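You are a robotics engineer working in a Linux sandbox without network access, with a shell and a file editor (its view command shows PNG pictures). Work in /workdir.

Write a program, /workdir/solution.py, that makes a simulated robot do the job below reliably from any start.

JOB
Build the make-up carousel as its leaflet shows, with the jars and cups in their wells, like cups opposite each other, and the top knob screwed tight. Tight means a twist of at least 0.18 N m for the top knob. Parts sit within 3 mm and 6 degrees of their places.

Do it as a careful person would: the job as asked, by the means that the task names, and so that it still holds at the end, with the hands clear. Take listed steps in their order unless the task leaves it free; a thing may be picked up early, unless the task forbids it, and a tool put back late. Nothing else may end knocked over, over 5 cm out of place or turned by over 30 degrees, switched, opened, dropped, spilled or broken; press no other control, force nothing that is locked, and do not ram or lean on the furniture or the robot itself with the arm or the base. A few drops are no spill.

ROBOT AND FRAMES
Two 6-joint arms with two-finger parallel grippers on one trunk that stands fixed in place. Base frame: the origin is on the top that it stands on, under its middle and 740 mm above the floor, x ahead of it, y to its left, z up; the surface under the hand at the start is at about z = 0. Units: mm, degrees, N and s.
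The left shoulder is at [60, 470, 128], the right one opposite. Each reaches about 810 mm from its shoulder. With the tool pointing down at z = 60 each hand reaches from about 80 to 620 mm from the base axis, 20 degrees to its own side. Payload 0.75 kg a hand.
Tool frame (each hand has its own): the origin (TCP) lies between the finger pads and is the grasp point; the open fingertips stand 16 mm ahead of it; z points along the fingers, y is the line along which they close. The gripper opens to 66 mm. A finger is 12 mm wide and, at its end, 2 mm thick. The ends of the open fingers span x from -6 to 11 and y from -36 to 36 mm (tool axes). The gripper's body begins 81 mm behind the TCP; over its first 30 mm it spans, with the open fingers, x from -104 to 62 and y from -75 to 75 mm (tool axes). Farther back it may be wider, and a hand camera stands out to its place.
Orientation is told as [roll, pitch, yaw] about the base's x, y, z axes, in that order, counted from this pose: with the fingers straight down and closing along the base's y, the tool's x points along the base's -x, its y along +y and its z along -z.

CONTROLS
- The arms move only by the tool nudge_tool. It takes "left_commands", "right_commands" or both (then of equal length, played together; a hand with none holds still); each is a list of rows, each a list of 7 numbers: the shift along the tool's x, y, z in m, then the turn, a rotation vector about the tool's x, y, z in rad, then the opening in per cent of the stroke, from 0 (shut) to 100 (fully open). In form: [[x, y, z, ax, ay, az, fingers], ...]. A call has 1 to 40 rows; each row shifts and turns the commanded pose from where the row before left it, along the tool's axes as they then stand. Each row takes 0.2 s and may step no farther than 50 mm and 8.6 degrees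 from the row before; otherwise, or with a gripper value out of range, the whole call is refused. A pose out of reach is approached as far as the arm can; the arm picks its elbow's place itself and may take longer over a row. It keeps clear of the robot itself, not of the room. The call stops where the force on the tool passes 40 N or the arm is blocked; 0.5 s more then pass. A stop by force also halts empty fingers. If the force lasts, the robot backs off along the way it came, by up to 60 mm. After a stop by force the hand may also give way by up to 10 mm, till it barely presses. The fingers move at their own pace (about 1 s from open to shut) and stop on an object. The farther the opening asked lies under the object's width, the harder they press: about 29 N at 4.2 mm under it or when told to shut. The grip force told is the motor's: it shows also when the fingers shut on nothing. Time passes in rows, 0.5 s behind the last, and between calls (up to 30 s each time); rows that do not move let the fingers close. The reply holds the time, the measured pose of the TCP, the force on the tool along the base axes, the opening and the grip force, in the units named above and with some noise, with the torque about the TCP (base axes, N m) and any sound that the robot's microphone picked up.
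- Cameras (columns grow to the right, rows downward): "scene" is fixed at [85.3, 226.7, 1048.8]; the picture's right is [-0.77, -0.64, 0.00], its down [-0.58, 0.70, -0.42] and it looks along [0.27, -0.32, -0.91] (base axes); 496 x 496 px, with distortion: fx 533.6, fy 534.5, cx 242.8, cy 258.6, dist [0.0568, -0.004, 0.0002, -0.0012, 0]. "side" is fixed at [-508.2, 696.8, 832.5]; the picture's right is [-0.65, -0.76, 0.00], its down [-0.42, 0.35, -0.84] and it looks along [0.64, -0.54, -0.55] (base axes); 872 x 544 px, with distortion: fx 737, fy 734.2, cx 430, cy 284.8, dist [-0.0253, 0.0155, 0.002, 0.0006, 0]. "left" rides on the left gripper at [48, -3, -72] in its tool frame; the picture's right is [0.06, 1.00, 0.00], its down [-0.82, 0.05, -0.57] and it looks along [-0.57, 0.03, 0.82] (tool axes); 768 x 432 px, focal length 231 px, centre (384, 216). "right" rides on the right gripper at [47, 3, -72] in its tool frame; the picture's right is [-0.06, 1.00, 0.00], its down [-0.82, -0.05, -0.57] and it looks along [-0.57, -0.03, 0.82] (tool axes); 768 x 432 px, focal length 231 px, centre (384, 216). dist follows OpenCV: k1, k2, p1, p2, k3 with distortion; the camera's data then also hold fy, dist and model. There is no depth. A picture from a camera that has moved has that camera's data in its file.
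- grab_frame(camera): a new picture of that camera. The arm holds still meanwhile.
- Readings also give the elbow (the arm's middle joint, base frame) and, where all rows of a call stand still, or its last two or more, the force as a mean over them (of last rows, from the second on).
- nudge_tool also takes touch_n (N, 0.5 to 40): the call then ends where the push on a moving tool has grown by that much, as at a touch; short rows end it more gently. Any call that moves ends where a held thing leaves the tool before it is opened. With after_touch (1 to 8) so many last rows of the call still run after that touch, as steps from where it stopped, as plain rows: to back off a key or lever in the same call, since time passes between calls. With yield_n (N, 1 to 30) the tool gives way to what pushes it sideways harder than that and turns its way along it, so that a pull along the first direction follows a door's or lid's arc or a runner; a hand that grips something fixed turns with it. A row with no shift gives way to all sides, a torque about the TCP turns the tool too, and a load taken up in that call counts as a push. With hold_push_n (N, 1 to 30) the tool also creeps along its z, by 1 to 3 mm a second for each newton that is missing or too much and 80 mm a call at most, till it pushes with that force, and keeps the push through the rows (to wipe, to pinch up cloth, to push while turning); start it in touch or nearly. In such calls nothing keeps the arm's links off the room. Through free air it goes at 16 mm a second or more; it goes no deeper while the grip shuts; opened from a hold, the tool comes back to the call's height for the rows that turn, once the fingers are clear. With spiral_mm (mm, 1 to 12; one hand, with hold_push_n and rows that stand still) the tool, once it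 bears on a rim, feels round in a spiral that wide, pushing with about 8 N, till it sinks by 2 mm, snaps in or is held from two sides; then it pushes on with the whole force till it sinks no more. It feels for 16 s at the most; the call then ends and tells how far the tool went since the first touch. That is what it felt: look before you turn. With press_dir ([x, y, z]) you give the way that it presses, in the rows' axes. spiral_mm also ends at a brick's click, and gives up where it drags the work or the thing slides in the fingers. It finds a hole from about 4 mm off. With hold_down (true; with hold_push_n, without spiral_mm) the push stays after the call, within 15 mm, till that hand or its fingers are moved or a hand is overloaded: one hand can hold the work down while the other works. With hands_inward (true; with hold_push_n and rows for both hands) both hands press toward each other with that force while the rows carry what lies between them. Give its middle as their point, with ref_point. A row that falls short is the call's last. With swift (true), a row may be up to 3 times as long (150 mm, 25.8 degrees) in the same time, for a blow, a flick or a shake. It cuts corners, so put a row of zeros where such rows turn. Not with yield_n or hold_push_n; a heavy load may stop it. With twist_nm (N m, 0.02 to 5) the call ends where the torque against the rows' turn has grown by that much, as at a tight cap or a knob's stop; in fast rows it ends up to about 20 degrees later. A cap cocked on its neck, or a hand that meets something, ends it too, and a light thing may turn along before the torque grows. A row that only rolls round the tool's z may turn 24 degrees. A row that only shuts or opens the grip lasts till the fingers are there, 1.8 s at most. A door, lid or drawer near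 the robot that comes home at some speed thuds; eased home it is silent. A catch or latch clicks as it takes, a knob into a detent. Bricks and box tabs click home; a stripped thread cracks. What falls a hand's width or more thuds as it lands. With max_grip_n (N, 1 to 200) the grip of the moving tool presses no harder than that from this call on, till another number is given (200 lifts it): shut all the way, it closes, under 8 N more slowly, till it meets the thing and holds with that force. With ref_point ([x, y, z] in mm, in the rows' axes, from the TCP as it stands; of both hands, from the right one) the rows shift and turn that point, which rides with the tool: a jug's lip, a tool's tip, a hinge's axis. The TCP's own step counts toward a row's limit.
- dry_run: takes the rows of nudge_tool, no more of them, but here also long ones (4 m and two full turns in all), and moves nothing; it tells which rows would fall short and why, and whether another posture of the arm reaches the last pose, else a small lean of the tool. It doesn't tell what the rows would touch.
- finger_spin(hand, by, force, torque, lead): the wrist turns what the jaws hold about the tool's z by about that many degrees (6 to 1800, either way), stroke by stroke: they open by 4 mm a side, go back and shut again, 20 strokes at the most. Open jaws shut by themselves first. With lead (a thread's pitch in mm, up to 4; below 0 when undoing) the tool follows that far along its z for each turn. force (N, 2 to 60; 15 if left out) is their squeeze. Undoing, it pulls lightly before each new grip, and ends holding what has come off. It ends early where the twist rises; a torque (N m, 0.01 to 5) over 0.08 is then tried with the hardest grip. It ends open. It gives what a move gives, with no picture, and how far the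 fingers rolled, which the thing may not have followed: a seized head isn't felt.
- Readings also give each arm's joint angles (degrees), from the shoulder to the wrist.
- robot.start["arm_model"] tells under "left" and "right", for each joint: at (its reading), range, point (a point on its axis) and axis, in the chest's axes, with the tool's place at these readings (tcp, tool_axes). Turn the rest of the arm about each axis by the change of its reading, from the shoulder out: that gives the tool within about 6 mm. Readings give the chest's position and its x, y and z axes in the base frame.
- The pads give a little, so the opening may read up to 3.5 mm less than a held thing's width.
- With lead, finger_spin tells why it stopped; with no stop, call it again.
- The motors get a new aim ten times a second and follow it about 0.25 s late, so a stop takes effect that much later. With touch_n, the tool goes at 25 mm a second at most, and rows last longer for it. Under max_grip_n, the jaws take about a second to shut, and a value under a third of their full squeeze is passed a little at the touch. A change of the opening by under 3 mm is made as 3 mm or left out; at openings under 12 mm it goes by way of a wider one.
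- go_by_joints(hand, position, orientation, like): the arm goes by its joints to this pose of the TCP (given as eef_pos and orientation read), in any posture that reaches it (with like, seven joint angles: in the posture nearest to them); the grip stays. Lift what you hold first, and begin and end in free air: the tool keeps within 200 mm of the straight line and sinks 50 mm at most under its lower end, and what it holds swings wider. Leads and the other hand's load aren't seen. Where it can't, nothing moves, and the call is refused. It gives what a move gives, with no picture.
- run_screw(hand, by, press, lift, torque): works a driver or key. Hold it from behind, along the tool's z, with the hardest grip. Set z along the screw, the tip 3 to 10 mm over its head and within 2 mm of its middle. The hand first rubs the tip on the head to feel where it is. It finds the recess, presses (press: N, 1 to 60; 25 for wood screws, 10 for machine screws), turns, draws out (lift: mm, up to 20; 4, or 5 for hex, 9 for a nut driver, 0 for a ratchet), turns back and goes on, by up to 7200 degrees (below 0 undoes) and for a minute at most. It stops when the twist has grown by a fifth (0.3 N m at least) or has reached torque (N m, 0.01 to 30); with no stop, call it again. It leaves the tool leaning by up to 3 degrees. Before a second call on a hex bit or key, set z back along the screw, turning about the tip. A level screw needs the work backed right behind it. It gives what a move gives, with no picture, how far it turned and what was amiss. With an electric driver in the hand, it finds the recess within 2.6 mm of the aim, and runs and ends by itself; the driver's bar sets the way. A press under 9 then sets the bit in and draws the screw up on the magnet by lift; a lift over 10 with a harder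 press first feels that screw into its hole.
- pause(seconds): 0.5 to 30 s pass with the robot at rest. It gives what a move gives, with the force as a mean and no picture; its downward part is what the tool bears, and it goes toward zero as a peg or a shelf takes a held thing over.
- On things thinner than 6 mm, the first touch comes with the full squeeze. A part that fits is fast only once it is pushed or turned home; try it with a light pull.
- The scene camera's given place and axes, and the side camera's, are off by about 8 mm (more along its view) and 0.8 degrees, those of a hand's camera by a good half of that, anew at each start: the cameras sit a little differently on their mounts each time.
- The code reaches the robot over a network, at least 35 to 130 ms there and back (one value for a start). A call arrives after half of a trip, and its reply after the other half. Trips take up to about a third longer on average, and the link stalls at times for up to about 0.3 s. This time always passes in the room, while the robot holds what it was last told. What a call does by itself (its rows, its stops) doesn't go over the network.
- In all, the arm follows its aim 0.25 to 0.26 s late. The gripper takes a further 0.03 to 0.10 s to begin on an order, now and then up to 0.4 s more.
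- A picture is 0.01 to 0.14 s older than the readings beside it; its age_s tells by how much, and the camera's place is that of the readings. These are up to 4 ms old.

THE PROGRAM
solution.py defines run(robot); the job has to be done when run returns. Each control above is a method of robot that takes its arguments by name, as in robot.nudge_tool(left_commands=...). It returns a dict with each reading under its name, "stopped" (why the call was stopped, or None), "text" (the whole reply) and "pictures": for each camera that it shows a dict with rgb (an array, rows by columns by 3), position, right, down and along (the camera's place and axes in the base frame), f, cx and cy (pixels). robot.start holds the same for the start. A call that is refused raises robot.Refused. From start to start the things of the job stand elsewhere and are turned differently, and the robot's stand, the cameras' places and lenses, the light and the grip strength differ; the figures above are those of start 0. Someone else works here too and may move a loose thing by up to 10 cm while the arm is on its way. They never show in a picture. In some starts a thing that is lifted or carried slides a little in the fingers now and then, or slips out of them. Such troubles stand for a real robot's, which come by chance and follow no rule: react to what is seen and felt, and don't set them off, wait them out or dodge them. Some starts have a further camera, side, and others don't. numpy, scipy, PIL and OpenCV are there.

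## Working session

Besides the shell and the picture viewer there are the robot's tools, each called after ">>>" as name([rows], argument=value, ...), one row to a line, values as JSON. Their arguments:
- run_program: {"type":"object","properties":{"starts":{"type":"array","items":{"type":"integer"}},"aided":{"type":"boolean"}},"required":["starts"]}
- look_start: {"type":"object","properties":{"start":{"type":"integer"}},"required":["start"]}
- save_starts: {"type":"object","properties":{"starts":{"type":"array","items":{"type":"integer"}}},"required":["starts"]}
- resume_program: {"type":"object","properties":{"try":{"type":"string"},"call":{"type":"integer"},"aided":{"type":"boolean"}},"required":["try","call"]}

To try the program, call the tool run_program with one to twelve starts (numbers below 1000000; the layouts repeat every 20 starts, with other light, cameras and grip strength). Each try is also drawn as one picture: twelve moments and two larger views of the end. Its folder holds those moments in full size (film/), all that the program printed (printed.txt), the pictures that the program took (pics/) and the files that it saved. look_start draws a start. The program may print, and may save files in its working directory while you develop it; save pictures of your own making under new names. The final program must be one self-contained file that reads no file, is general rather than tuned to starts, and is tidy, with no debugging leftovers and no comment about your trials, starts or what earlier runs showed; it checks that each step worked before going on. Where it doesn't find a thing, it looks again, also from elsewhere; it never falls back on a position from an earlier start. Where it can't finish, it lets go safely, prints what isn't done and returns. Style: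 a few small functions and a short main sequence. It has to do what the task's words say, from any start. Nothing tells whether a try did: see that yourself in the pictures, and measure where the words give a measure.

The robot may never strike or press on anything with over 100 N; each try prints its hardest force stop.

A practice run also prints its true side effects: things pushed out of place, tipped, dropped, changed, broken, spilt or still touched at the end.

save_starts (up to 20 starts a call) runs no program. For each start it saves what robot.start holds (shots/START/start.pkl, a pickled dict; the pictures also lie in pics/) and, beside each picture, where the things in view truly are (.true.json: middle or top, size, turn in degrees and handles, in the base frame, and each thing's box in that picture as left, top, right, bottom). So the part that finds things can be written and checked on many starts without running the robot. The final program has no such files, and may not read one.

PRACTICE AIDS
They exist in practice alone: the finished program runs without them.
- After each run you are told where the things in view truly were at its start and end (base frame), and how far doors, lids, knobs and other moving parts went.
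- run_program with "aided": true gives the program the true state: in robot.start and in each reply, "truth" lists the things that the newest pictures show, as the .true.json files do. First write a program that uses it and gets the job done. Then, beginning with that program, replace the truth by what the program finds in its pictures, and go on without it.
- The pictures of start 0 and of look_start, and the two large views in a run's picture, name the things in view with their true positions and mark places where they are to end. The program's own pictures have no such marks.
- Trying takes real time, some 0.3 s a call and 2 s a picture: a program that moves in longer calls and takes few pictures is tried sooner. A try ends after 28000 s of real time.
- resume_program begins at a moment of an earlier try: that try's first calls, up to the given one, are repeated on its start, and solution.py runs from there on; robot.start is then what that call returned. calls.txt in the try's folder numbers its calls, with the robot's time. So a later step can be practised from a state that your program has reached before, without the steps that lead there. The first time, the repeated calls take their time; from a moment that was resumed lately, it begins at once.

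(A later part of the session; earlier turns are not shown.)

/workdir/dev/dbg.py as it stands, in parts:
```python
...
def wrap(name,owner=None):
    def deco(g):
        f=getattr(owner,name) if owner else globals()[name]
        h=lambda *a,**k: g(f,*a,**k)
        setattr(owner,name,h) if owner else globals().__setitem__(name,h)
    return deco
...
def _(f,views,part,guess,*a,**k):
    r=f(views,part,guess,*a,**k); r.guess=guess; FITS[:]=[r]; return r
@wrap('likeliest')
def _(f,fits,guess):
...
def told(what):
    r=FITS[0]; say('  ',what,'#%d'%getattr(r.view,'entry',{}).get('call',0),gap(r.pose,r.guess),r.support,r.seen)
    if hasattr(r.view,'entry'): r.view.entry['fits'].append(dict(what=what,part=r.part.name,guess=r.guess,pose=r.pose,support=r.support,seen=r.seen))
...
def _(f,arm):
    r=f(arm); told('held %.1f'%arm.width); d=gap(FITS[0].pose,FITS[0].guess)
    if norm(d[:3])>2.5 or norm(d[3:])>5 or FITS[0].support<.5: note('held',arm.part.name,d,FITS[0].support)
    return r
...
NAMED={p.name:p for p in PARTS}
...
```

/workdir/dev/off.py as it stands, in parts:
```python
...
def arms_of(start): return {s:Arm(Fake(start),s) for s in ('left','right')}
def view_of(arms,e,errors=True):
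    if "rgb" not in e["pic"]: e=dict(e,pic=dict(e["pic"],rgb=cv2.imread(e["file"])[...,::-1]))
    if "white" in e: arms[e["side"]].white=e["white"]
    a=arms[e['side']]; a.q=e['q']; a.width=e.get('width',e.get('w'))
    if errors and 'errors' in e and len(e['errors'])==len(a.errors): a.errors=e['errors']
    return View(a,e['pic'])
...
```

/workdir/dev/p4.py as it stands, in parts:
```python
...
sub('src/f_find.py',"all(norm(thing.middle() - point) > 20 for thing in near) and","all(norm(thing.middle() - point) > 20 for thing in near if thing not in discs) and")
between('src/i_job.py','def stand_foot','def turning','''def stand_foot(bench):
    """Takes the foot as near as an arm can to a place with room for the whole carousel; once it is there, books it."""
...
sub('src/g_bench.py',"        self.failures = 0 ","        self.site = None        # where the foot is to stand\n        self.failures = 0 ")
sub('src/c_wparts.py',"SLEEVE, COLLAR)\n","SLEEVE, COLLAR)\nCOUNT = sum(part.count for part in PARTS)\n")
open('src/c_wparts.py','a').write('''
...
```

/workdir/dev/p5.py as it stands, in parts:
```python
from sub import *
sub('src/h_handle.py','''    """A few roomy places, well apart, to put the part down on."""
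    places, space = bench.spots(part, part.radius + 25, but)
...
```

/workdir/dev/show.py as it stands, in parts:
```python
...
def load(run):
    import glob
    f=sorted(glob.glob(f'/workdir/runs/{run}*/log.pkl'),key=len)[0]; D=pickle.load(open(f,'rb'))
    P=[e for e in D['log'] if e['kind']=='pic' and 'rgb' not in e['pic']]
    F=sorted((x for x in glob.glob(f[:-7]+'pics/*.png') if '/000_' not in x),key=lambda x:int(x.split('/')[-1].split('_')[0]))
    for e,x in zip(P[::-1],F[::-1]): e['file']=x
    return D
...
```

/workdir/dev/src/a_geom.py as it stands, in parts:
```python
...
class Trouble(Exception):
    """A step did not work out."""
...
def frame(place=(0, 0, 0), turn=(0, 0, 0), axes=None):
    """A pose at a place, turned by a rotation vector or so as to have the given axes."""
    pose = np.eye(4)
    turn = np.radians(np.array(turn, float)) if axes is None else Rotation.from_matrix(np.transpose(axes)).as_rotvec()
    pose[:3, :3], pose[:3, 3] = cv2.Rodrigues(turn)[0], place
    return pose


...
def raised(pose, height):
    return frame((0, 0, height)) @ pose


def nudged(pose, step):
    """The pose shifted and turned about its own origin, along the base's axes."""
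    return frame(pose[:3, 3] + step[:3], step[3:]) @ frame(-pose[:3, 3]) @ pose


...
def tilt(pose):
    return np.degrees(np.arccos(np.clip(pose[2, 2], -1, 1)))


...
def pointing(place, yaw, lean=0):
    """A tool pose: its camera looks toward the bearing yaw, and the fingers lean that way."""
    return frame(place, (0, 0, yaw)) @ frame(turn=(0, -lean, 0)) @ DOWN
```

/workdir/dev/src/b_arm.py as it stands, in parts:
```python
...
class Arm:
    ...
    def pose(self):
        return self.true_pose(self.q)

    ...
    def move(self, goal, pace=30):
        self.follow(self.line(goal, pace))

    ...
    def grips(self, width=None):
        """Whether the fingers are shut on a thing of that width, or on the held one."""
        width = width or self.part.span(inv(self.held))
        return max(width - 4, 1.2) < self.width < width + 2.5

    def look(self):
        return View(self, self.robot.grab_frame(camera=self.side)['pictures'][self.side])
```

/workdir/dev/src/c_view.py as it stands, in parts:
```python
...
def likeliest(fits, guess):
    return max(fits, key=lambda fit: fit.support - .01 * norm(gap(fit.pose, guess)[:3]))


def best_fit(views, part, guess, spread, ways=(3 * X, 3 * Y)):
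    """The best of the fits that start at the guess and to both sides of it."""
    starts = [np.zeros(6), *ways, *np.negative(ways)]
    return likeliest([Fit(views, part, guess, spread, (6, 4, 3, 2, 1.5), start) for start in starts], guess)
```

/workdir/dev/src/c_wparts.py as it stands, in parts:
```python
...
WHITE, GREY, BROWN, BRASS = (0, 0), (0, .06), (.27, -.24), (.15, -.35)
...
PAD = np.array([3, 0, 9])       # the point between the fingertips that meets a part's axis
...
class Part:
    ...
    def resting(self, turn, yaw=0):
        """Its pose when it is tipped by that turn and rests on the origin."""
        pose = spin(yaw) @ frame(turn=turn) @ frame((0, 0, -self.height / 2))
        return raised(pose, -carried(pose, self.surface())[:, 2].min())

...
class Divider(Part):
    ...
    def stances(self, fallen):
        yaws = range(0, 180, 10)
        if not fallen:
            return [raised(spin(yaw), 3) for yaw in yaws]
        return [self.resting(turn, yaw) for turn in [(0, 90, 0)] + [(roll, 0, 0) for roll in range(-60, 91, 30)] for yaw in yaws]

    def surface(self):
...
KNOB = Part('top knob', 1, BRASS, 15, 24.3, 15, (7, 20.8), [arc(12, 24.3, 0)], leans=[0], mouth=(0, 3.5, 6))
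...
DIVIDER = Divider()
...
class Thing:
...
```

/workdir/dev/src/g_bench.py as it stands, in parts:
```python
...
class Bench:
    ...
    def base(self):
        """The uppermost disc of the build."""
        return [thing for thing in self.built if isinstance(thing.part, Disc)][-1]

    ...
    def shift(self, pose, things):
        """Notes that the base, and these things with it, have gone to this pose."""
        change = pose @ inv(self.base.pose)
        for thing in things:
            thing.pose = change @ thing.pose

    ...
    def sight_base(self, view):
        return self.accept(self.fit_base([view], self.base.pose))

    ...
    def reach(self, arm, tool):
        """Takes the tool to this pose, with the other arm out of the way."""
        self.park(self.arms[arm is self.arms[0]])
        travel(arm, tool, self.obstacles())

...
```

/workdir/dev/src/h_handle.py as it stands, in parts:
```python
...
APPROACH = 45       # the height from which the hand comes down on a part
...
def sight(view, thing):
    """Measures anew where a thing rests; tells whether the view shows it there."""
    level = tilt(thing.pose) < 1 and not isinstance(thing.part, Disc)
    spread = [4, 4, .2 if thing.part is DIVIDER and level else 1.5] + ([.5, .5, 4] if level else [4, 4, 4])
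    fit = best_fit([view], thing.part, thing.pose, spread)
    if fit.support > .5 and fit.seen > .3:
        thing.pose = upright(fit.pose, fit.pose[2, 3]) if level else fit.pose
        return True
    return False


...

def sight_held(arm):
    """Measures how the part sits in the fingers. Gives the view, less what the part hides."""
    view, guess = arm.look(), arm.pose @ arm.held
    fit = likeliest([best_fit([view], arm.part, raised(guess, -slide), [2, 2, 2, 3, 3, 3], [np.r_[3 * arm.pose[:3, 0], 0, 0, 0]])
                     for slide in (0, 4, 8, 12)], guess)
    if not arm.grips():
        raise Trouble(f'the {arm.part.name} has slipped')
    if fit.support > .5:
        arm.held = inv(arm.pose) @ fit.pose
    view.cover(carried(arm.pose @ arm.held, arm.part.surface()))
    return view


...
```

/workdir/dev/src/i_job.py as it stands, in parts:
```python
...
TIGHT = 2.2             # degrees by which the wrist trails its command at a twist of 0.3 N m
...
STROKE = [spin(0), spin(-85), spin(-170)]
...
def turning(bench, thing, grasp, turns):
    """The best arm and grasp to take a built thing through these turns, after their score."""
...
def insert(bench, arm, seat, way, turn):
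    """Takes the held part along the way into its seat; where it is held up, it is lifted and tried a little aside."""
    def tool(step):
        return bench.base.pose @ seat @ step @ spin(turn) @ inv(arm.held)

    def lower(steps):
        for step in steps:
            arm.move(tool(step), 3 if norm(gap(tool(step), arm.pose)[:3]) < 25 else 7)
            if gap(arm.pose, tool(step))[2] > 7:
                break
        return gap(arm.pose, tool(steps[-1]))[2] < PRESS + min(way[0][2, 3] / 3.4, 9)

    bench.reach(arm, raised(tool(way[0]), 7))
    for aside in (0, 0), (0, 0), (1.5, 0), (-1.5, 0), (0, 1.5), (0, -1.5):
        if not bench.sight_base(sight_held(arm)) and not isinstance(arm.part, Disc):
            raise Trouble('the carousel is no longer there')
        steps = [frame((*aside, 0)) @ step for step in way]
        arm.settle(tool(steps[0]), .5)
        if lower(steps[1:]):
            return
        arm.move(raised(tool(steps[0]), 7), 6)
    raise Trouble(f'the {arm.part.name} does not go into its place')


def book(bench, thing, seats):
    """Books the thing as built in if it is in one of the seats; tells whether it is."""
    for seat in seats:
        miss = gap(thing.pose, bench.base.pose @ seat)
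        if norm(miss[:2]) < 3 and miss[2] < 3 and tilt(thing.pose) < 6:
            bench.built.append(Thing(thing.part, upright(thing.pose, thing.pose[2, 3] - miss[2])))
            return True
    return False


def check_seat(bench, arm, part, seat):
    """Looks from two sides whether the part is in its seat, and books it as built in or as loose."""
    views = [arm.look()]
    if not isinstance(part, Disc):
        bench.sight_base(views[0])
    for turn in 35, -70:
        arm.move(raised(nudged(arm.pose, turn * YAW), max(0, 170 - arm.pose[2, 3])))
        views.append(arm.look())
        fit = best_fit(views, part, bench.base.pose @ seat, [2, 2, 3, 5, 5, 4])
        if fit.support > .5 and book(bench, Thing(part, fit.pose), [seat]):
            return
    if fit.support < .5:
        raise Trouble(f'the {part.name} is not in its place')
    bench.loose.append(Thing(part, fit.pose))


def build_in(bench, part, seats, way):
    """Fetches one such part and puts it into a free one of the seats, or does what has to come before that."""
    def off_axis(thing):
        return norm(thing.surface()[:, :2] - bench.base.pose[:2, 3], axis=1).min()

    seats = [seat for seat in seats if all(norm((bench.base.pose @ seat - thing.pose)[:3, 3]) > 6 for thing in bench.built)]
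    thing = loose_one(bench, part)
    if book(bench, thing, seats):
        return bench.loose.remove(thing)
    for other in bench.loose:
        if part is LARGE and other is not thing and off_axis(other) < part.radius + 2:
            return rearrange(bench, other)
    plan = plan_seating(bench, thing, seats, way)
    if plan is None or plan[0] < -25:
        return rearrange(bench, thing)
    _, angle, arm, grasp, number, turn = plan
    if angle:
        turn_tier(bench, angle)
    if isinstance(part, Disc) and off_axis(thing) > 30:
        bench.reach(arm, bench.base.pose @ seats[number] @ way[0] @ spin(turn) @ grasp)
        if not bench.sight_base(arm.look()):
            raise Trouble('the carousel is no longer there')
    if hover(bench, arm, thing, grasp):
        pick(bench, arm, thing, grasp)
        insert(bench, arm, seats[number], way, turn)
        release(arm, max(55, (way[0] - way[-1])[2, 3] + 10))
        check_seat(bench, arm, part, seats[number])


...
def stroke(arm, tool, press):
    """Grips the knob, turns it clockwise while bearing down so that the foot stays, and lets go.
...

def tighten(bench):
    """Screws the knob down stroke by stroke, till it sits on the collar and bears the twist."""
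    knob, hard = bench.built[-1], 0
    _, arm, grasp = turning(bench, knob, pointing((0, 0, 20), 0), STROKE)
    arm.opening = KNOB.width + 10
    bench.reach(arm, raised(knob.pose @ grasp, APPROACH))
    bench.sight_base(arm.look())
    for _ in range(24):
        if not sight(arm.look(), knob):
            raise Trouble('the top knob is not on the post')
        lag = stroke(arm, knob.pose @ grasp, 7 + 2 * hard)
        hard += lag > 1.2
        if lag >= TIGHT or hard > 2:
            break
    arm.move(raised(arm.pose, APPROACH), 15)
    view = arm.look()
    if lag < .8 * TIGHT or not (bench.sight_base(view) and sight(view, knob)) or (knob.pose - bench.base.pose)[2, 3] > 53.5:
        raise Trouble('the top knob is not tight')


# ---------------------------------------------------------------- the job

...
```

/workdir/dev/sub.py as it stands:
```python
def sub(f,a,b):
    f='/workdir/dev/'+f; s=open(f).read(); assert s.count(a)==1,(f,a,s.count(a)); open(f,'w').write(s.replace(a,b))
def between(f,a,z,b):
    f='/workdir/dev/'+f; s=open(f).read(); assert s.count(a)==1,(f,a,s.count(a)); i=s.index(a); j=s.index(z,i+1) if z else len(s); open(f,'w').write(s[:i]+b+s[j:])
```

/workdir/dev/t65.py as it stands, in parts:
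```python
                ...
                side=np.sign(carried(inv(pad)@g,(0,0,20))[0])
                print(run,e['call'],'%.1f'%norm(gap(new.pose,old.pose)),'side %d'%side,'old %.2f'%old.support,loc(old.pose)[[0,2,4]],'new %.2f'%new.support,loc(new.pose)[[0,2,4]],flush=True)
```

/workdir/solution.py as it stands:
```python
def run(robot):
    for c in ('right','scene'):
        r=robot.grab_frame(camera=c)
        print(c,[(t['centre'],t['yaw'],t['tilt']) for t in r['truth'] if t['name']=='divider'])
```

>>> resume_program(try="032_start101", call=290, aided=true)

```text
start 101: the program ran to its end; ended at 616 s after 2 calls; force stops 0; side effects: cz divider3 is still touched; picture: runs/036_start101/film.png
truly, at the start (base frame, mm): carousel foot middle [390.0, -85.0, 91.0], turned -90.0 degrees; bearing ring middle [170.0, 125.0, 5.0], turned -19.0 degrees; spacer sleeve middle [411.0, 324.0, 16.0], turned 30.0 degrees; collar middle [441.0, 259.0, 13.0], turned 137.0 degrees; large tier middle [425.0, 140.0, 39.0], turned -90.0 degrees; small tier middle [428.0, -301.0, 29.0], turned -4.0 degrees; divider middle [365.0, -435.0, 31.0], turned -90.0 degrees; powder jar middle [289.0, 44.0, 23.0], turned 44.0 degrees; tall cup middle [271.0, -126.0, 27.0], turned 163.0 degrees; divider middle [410.0, -435.0, 31.0], turned -90.0 degrees; powder jar middle [280.0, 110.0, 23.0], turned -90.0 degrees; low cup middle [344.0, -193.0, 21.0], turned 121.0 degrees; divider middle [455.0, -435.0, 31.0], turned -90.0 degrees; powder jar middle [280.0, 175.0, 23.0], turned -90.0 degrees; tall cup middle [251.0, -492.0, 27.0], turned 39.0 degrees; divider middle [500.0, -435.0, 31.0], turned -90.0 degrees
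truly, at the end (base frame, mm): carousel foot middle [164.0, 3.0, 83.0], turned 18.0 degrees; spacer sleeve middle [411.0, 324.0, 16.0], turned 30.0 degrees; collar middle [441.0, 259.0, 13.0], turned 136.0 degrees; large tier middle [164.0, 3.0, 55.0], turned 59.0 degrees; small tier middle [428.0, -301.0, 29.0], turned -4.0 degrees; divider middle [190.0, 46.0, 48.0], turned -121.0 degrees; powder jar middle [289.0, 44.0, 23.0], turned 44.0 degrees; tall cup middle [271.0, -126.0, 27.0], turned 163.0 degrees; divider middle [121.0, 29.0, 48.0], turned -31.0 degrees; powder jar middle [280.0, 110.0, 23.0], turned -90.0 degrees; low cup middle [344.0, -193.0, 21.0], turned 121.0 degrees; divider middle [206.0, -22.0, 48.0], turned -31.0 degrees; powder jar middle [280.0, 175.0, 23.0], turned -90.0 degrees; tall cup middle [251.0, -492.0, 27.0], turned 39.0 degrees; divider middle [138.0, -41.0, 89.0], turned -122.0 degrees; powder jar middle [290.0, 324.0, 23.0], turned -149.0 degrees
right [([190.0, 46.0, 48.0], -121.0, 0), ([121.0, 29.0, 48.0], -31.0, 0), ([206.0, -22.0, 48.0], -31.0, 0), ([138.0, -41.0, 89.0], -122.0, 27)]
scene [([190.0, 46.0, 48.0], -121.0, 0), ([121.0, 29.0, 48.0], -31.0, 0), ([206.0, -22.0, 48.0], -31.0, 0), ([138.0, -41.0, 89.0], -122.0, 27)]
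```

```bash
cd /workdir/dev; python - <<'E'
from sub import *
between('src/h_handle.py','def sight_held(arm):','    if not arm.grips():','''def sight_held(arm):
    """Measures how the part sits in the fingers, in which it may have slid or pivoted. Gives the view, less what it hides."""
    view, pad, gripped = arm.look(), arm.pose @ frame(PAD), frame(-PAD) @ arm.held
    slips = itertools.product((0, 4, 8, 12), (0, -12, 12, -24, 24) if arm.part is DIVIDER else [0])
    poses = [raised(pad @ frame(turn=(0, pivot, 0)) @ gripped, -slide) for slide, pivot in slips]
    fits = [best_fit([view], arm.part, pose, [2, 2, 2, 3, 3, 3], [np.r_[3 * pad[:3, 0], 0, 0, 0]]) for pose in poses]
    fit = max(fits, key=lambda fit: fit.support - .018 * norm(gap(fit.pose @ inv(gripped), pad)))
''')
sub('src/h_handle.py','''    if fit.support > .5 and fit.seen > .3:
''','''    if fit.support > (.35 if thing.part.tint is GREY else .5) and fit.seen > .3:        # dark parts hardly show on the mat
''')
sub('src/i_job.py','''    bench.reach(arm, raised(tool(way[0]), 7))
''','''    bench.reach(arm, tool(frame((6 * (arm.part is DIVIDER), 0, 7)) @ way[0]))       # a divider comes down well off the hub
''')
sub('src/i_job.py','''        if norm(miss[:2]) < 3 and miss[2] < 3 and tilt(thing.pose) < 6:
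''','''        if norm(miss[:2]) < 3 and miss[2] + tilt(thing.pose) / 3.5 < 3:
''')
between('src/i_job.py','def check_seat(','def build_in(','''def check_seat(bench, arm, part, seat):
    """Looks from several sides whether the part is in its seat, and books it as built in or as loose."""
    views, spread = [arm.look()], [2, 2, 1.5, 3, 3, 4]
    if not isinstance(part, Disc):
        bench.sight_base(views[0])
    goal = bench.base.pose @ seat
    for turn in 35, -70:
        arm.move(raised(nudged(arm.pose, turn * YAW), max(0, 170 - arm.pose[2, 3])))
        views.append(arm.look())
        fit = best_fit(views, part, goal, spread)
        if fit.support > SURE and book(bench, Thing(part, fit.pose), [seat]):
            return
    perches = [goal @ frame((0, 0, up), (0, pitch, 0)) for up in range(0, 21, 5) for pitch in range(-30, 31, 10)]
    fit = likeliest([best_fit(views, part, perch, spread) for perch in perches], goal)
    if fit.support < .5:
        raise Trouble(f'the {part.name} is not in its place')
    bench.loose.append(Thing(part, fit.pose))


''')
between('src/i_job.py','def tighten(bench):','# ---------------------------------------------------------------- the job','''def sight_knob(bench, arm):
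    """Measures the knob's pose anew; the carousel, which each stroke drags a little, goes with it."""
    *others, knob = bench.built
    before = knob.pose
    if not sight(arm.look(), knob):
        raise Trouble('the top knob is not on the post')
    bench.shift(frame((*(knob.pose - before)[:2, 3], 0)) @ bench.base.pose, others)
    return knob.pose


def tighten(bench):
    """Screws the knob down stroke by stroke, till it sits on the collar and bears the twist."""
    knob, hard = bench.built[-1], 0
    _, arm, grasp = turning(bench, knob, pointing((0, 0, 20), 0), STROKE)
    arm.opening = KNOB.width + 10
    bench.reach(arm, raised(knob.pose @ grasp, APPROACH))
    bench.sight_base(arm.look())
    for _ in range(24):
        lag = stroke(arm, sight_knob(bench, arm) @ grasp, 7 + 2 * hard)
        hard += lag > 1.2
        if lag >= TIGHT or hard > 2:
            break
    arm.move(raised(arm.pose, APPROACH), 15)
    if lag < .8 * TIGHT or (sight_knob(bench, arm) - bench.base.pose)[2, 3] > 53.5:
        raise Trouble('the top knob is not tight')


''')
sub('src/c_wparts.py','''        return [self.resting(turn, yaw) for turn in [(0, 90, 0)] + [(roll, 0, 0) for roll in range(-60, 91, 30)] for yaw in yaws]
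''','''        turns = [(0, pitch, 0) for pitch in (-25, 25, 90)] + [(roll, 0, 0) for roll in range(-60, 91, 30)]
        return [self.resting(turn, yaw) for turn in turns for yaw in yaws]
''')
sub('dbg.py','''    r=f(arm); told('held %.1f'%arm.width);''','''    g=arm.pose@arm.held; ALL.clear(); r=f(arm); T=arm.pose@arm.held; FITS[:]=[min(ALL,key=lambda x:(abs(x.pose-T).sum().round(3),-x.support)) if abs(T-g).sum()>1e-6 else max(ALL,key=lambda x:x.support)]; FITS[0].guess=g; told('held %.1f'%arm.width);''')
sub('dbg.py','''    r=f(views,part,guess,*a,**k); r.guess=guess; FITS[:]=[r]; return r
@wrap('likeliest')''','''    r=f(views,part,guess,*a,**k); r.guess=guess; FITS[:]=[r]; ALL.append(r); del ALL[:-40]; return r
@wrap('likeliest')''')
sub('dbg.py','FITS=[]\n','FITS=[]; ALL=[]\n')
E
cat > t69.py <<'E'
"""all in-hand fits, redone"""
import sys,off
from off import *
off.__dict__['say']=lambda *a:None
for run in sys.argv[1:]:
    try: D=load(run)
    except Exception: continue
    A=arms_of(D['start']); P=[e for e in D['log'] if e['kind']=='pic']
    for i,e in enumerate(P):
        for f in list(e.get('fits',[])):
            if f['what'].startswith('held'):
                g=f['guess']
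                if f['part']=='divider' and P[i-1]['tag'].startswith('pick') and P[i-1]['fits']:
                    th=Thing(DIVIDER,P[i-1]['fits'][0]['guess']); sight(view_of(A,P[i-1]),th); g=g@inv(P[i-1]['fits'][0]['pose'])@th.pose
                v=view_of(A,e); arm=A[e['side']]; arm.part=v.held=NAMED[f['part']]; arm.held=inv(arm.pose)@g; arm.look=lambda: v; arm.grips=lambda: True
                sight_held(arm); pad=arm.pose@frame(PAD); loc=lambda T,g: gap(inv(pad)@T@inv(g)@pad,np.eye(4)); T=arm.pose@arm.held
                print(run,e['call'],f['part'].replace(' ','_'),'%.1f %.1f'%(norm(gap(T,f['pose'])),norm(loc(T,g))),'old %.2f'%f['support'],loc(f['pose'],f['guess']),'new %.2f'%FITS[0].support,loc(T,g),flush=True)
E
python t69.py $(cd ../runs; ls -d 025* 026* 031*) > /tmp/s1.txt & python t69.py $(cd ../runs; ls -d 032*) > /tmp/s2.txt; wait; cat /tmp/s1.txt /tmp/s2.txt > /tmp/s.txt; wc -l /tmp/s.txt; grep -v divider /tmp/s.txt | sort -k4 -n -r | head -10; echo; grep divider /tmp/s.txt | sort -k5 -n -r | head -24
```

```text
695 /tmp/s.txt
026_start12 428 powder_jar 9.7 11.3 old 0.39 [ 5.  -0.3  1.5  1.1 -4.1 -0.5] new 0.83 [ 3.5 -0.  10.7  0.8  0.6 -0.4]
026_start12 433 powder_jar 8.5 11.3 old 0.39 [ 4.9 -0.1  2.3  0.1 -2.3 -0. ] new 0.88 [ 3.4 -0.1 10.7  0.7  0.4 -0.3]
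026_start10 328 powder_jar 5.1 4.4 old 0.84 [-0.7  0.2  0.4  0.1  0.5  0. ] new 0.80 [-1.6  0.2  1.7  0.2 -3.7  0. ]
032_start102 614 low_cup 4.8 1.7 old 0.67 [-1.5 -0.5  1.  -0.9  5.4 -0. ] new 0.62 [-0.6 -0.2  1.3 -0.5  0.6 -0. ]
032_start100 650 low_cup 4.5 0.7 old 0.79 [-0.7 -0.1 -0.  -0.3  4.6  0. ] new 0.73 [ 0.4 -0.2 -0.2 -0.4  0.1  0. ]
026_start11 712 low_cup 4.5 0.8 old 0.73 [-0.9  0.  -0.1  1.4  4.4 -0. ] new 0.69 [ 0.3 -0.3 -0.6 -0.2  0.2 -0. ]
025_start1 113 foot 4.0 5.5 old 0.91 [ 1.4 -6.6 -0.1  0.4 -0.5  0. ] new 0.73 [ 2.7  2.1  0.4  4.2 -1.  -0.1]
026_start22 653 powder_jar 3.3 3.6 old 0.94 [0.1 0.1 0.7 0.3 0.2 0.1] new 1.00 [-1.6  0.2  3.2  0.  -0.6  0. ]
026_start19 638 low_cup 3.0 0.6 old 0.56 [-0.9 -0.3  2.7 -0.4 -0.7 -0.2] new 0.53 [-0.4 -0.1 -0.3 -0.  -0.3 -0. ]
025_start1 554 powder_jar 3.0 1.5 old 1.00 [ 1.2  0.2 -1.4  0.1 -0.7  0. ] new 1.00 [-0.7  0.1  0.9  0.1 -1.1  0.1]

026_start22 215 divider 30.9 26.9 old 0.58 [-0.6  0.  -0.8 -0.1  0.9 -0.1] new 0.71 [ 3.1 -0.2 -0.9 -0.2 26.7  0.8]
026_start22 206 divider 30.3 25.6 old 0.67 [ 0.9  0.1 -0.4  0.2 -0.5  0.1] new 0.93 [ 2.6 -0.2 -2.1 -0.2 25.3  1. ]
025_start2 355 divider 27.4 21.8 old 0.65 [-2.3  0.2 -1.   0.2  0.6 -0. ] new 0.70 [ -5.9   0.4  -0.6   0.4 -21.   -0.4]
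032_start101 290 divider 15.3 14.5 old 0.63 [ 0.9  0.2  1.1  0.5 -1.5 -0.4] new 0.98 [  2.8   0.    0.3   0.1 -14.2   0.1]
032_start103 203 divider 11.5 11.0 old 0.63 [-4.4  0.  -0.7  0.2  0.6 -0.2] new 0.96 [  1.7   0.1   0.7  -0.1 -10.8   0.9]
026_start22 303 divider 10.6 9.8 old 0.79 [-2.   0.2 -0.3  0.3  1.7  0.3] new 0.94 [ 0.6 -0.  -2.9 -0.1  9.3  1.1]
026_start17 373 divider 15.1 9.6 old 0.67 [ 3.3 -0.3 -1.2 -0.2 -1.8 -0.1] new 0.90 [ 0.9 -0.2  1.  -0.2  9.5 -0.6]
032_start106 198 divider 8.0 9.0 old 0.76 [-3.5  0.4 -0.   0.4 -0.9 -0.9] new 0.97 [ 1.2 -0.1 -0.1  0.1 -8.9  0.7]
025_start2 327 divider 7.2 8.8 old 0.81 [-0.5  0.1  0.3  0.   0.4 -0.1] new 0.92 [-7.3 -0.1  4.3 -0.1  2.2  0.1]
025_start2 243 divider 7.4 8.2 old 0.81 [ 0.3 -0.1  0.1 -0.  -0.2 -0.1] new 0.97 [-6.7 -0.2  4.3 -0.1  1.8 -0.1]
025_start2 215 divider 7.0 7.9 old 0.81 [-0.1  0.   0.   0.1  0.2  0.1] new 0.92 [-6.4 -0.2  4.4 -0.2  1.7  0.2]
025_start2 207 divider 6.4 7.6 old 0.73 [ 0.7  0.1  0.  -0.1 -0.4 -0.2] new 0.95 [-5.5 -0.1  3.8  0.1  3.5 -0.1]
025_start2 320 divider 7.3 7.4 old 0.77 [ 1.   0.1  0.2 -0.3 -0.7 -0.5] new 0.94 [-6.3 -0.1  3.7 -0.   1.  -0.5]
025_start2 219 divider 7.9 7.4 old 0.75 [ 1.9 -0.1  0.2 -0.2 -1.4 -0.2] new 0.89 [-6.1 -0.2  4.  -0.   1.  -0.2]
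026_start4 374 divider 7.4 7.0 old 0.71 [-1.7  0.4  0.5 -0.1  1.2 -0.4] new 0.95 [ 0.  -0.2  6.3 -0.2 -2.9 -0.6]
026_start4 382 divider 5.3 6.1 old 0.71 [-0.1 -0.1  0.6 -0.2 -0.2 -0.2] new 0.90 [ 1.7 -0.5  5.2 -0.7 -2.4  0. ]
025_start1 304 divider 5.6 6.1 old 0.91 [ 1.5 -0.1  0.1 -0.  -1.3  0. ] new 0.95 [ 1.2 -0.5  5.7 -0.8 -1.6  0.3]
025_start1 272 divider 6.4 6.0 old 0.95 [-0.   0.5  0.  -1.1 -0.1 -0.3] new 1.00 [-0.5 -0.4  5.4 -0.6 -2.5  0.5]
025_start2 230 divider 3.5 5.7 old 0.85 [-1.5  0.1 -0.4  0.1 -0.2  0.1] new 0.68 [-5.3  0.   1.  -0.   1.8  0.2]
026_start17 492 divider 2.8 5.6 old 1.00 [ 0.5 -0.3 -0.3 -0.3 -0.3 -0.2] new 0.72 [ 4.6 -0.2  1.9 -0.1 -2.6 -0.3]
025_start2 659 divider 5.8 5.5 old 0.96 [ 0.6  0.1 -0.3  0.1 -0.3 -0.2] new 0.82 [-0.6  0.   5.3  0.2  1.3 -0.5]
025_start2 603 divider 5.0 5.3 old 0.92 [ 0.1  0.   0.3 -0.2 -0.1 -0.3] new 0.92 [-0.4 -0.1  5.2  0.1  0.3 -0.5]
025_start1 311 divider 5.4 5.3 old 1.00 [ 0.6  0.3  0.1 -1.3 -0.6 -0.6] new 0.92 [-0.5 -0.5  5.1 -0.6 -0.6  0.3]
032_start105 223 divider 5.8 5.2 old 1.00 [-1.7  0.3  0.6  0.3  1.1  0.5] new 0.97 [-0.2  0.3  4.2  0.1 -3.   0.4]
```

```bash
cd /workdir/dev; ls; wc -l src/*.py; cat mk.sh
```

```text
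cal0.py
dbg.py
dbg_old.py
dry.py
e1.py
e2.py
e3.py
e30.py
e31.py
e32.py
e4.py
e5.py
e6.py
e7.py
e8.py
err0.pkl
err1.pkl
err2.pkl
fr.py
fr2.py
fr3.py
lay
lib0.py
lib1.py
lib2.py
lib3.py
mk.sh
mklay.py
mont.py
mv.py
off.py
p1.py
p2.py
p3.py
p4.py
p5.py
poses_large.pkl
poses_small.pkl
poses_small2.pkl
pv.py
show.py
src
src_bak1
src_bak2
src_bak3
src_bak4
src_bak5
src_bak6
sub.py
sv.py
t1.py
t10.py
t11.py
t12.py
t13.py
t14.py
t15.py
t16.py
t17.py
t18.py
t19.py
t2.py
t20.py
t21.py
t22.py
t23.py
t3.py
t30.py
t31.py
t32.py
t33.py
t4.py
t40.py
t41.py
t42.py
t43.py
t44.py
t45.py
t46.py
t47.py
t48.py
t49.py
t5.py
t50.py
t51.py
t52.py
t53.py
t54.py
t55.py
t56.py
t6.py
t60.py
t61.py
t62.py
t63.py
t64.py
t65.py
t66.py
t67.py
t68.py
t69.py
t7.py
t8.py
t9.py
vis0.py
   73 src/a_geom.py
  204 src/b_arm.py
  123 src/c_view.py
  186 src/c_wparts.py
   41 src/d_cal.py
   86 src/e_plan.py
  133 src/f_find.py
  168 src/g_bench.py
  151 src/h_handle.py
  312 src/i_job.py
 1477 total
#!/bin/bash
# mk.sh [experiment.py]: solution = sources + debugging aids + experiment
cd /workdir/dev; cat src/*.py dbg.py $1 > ../solution.py; python3 -m py_compile ../solution.py; rm -rf ../__pycache__
```

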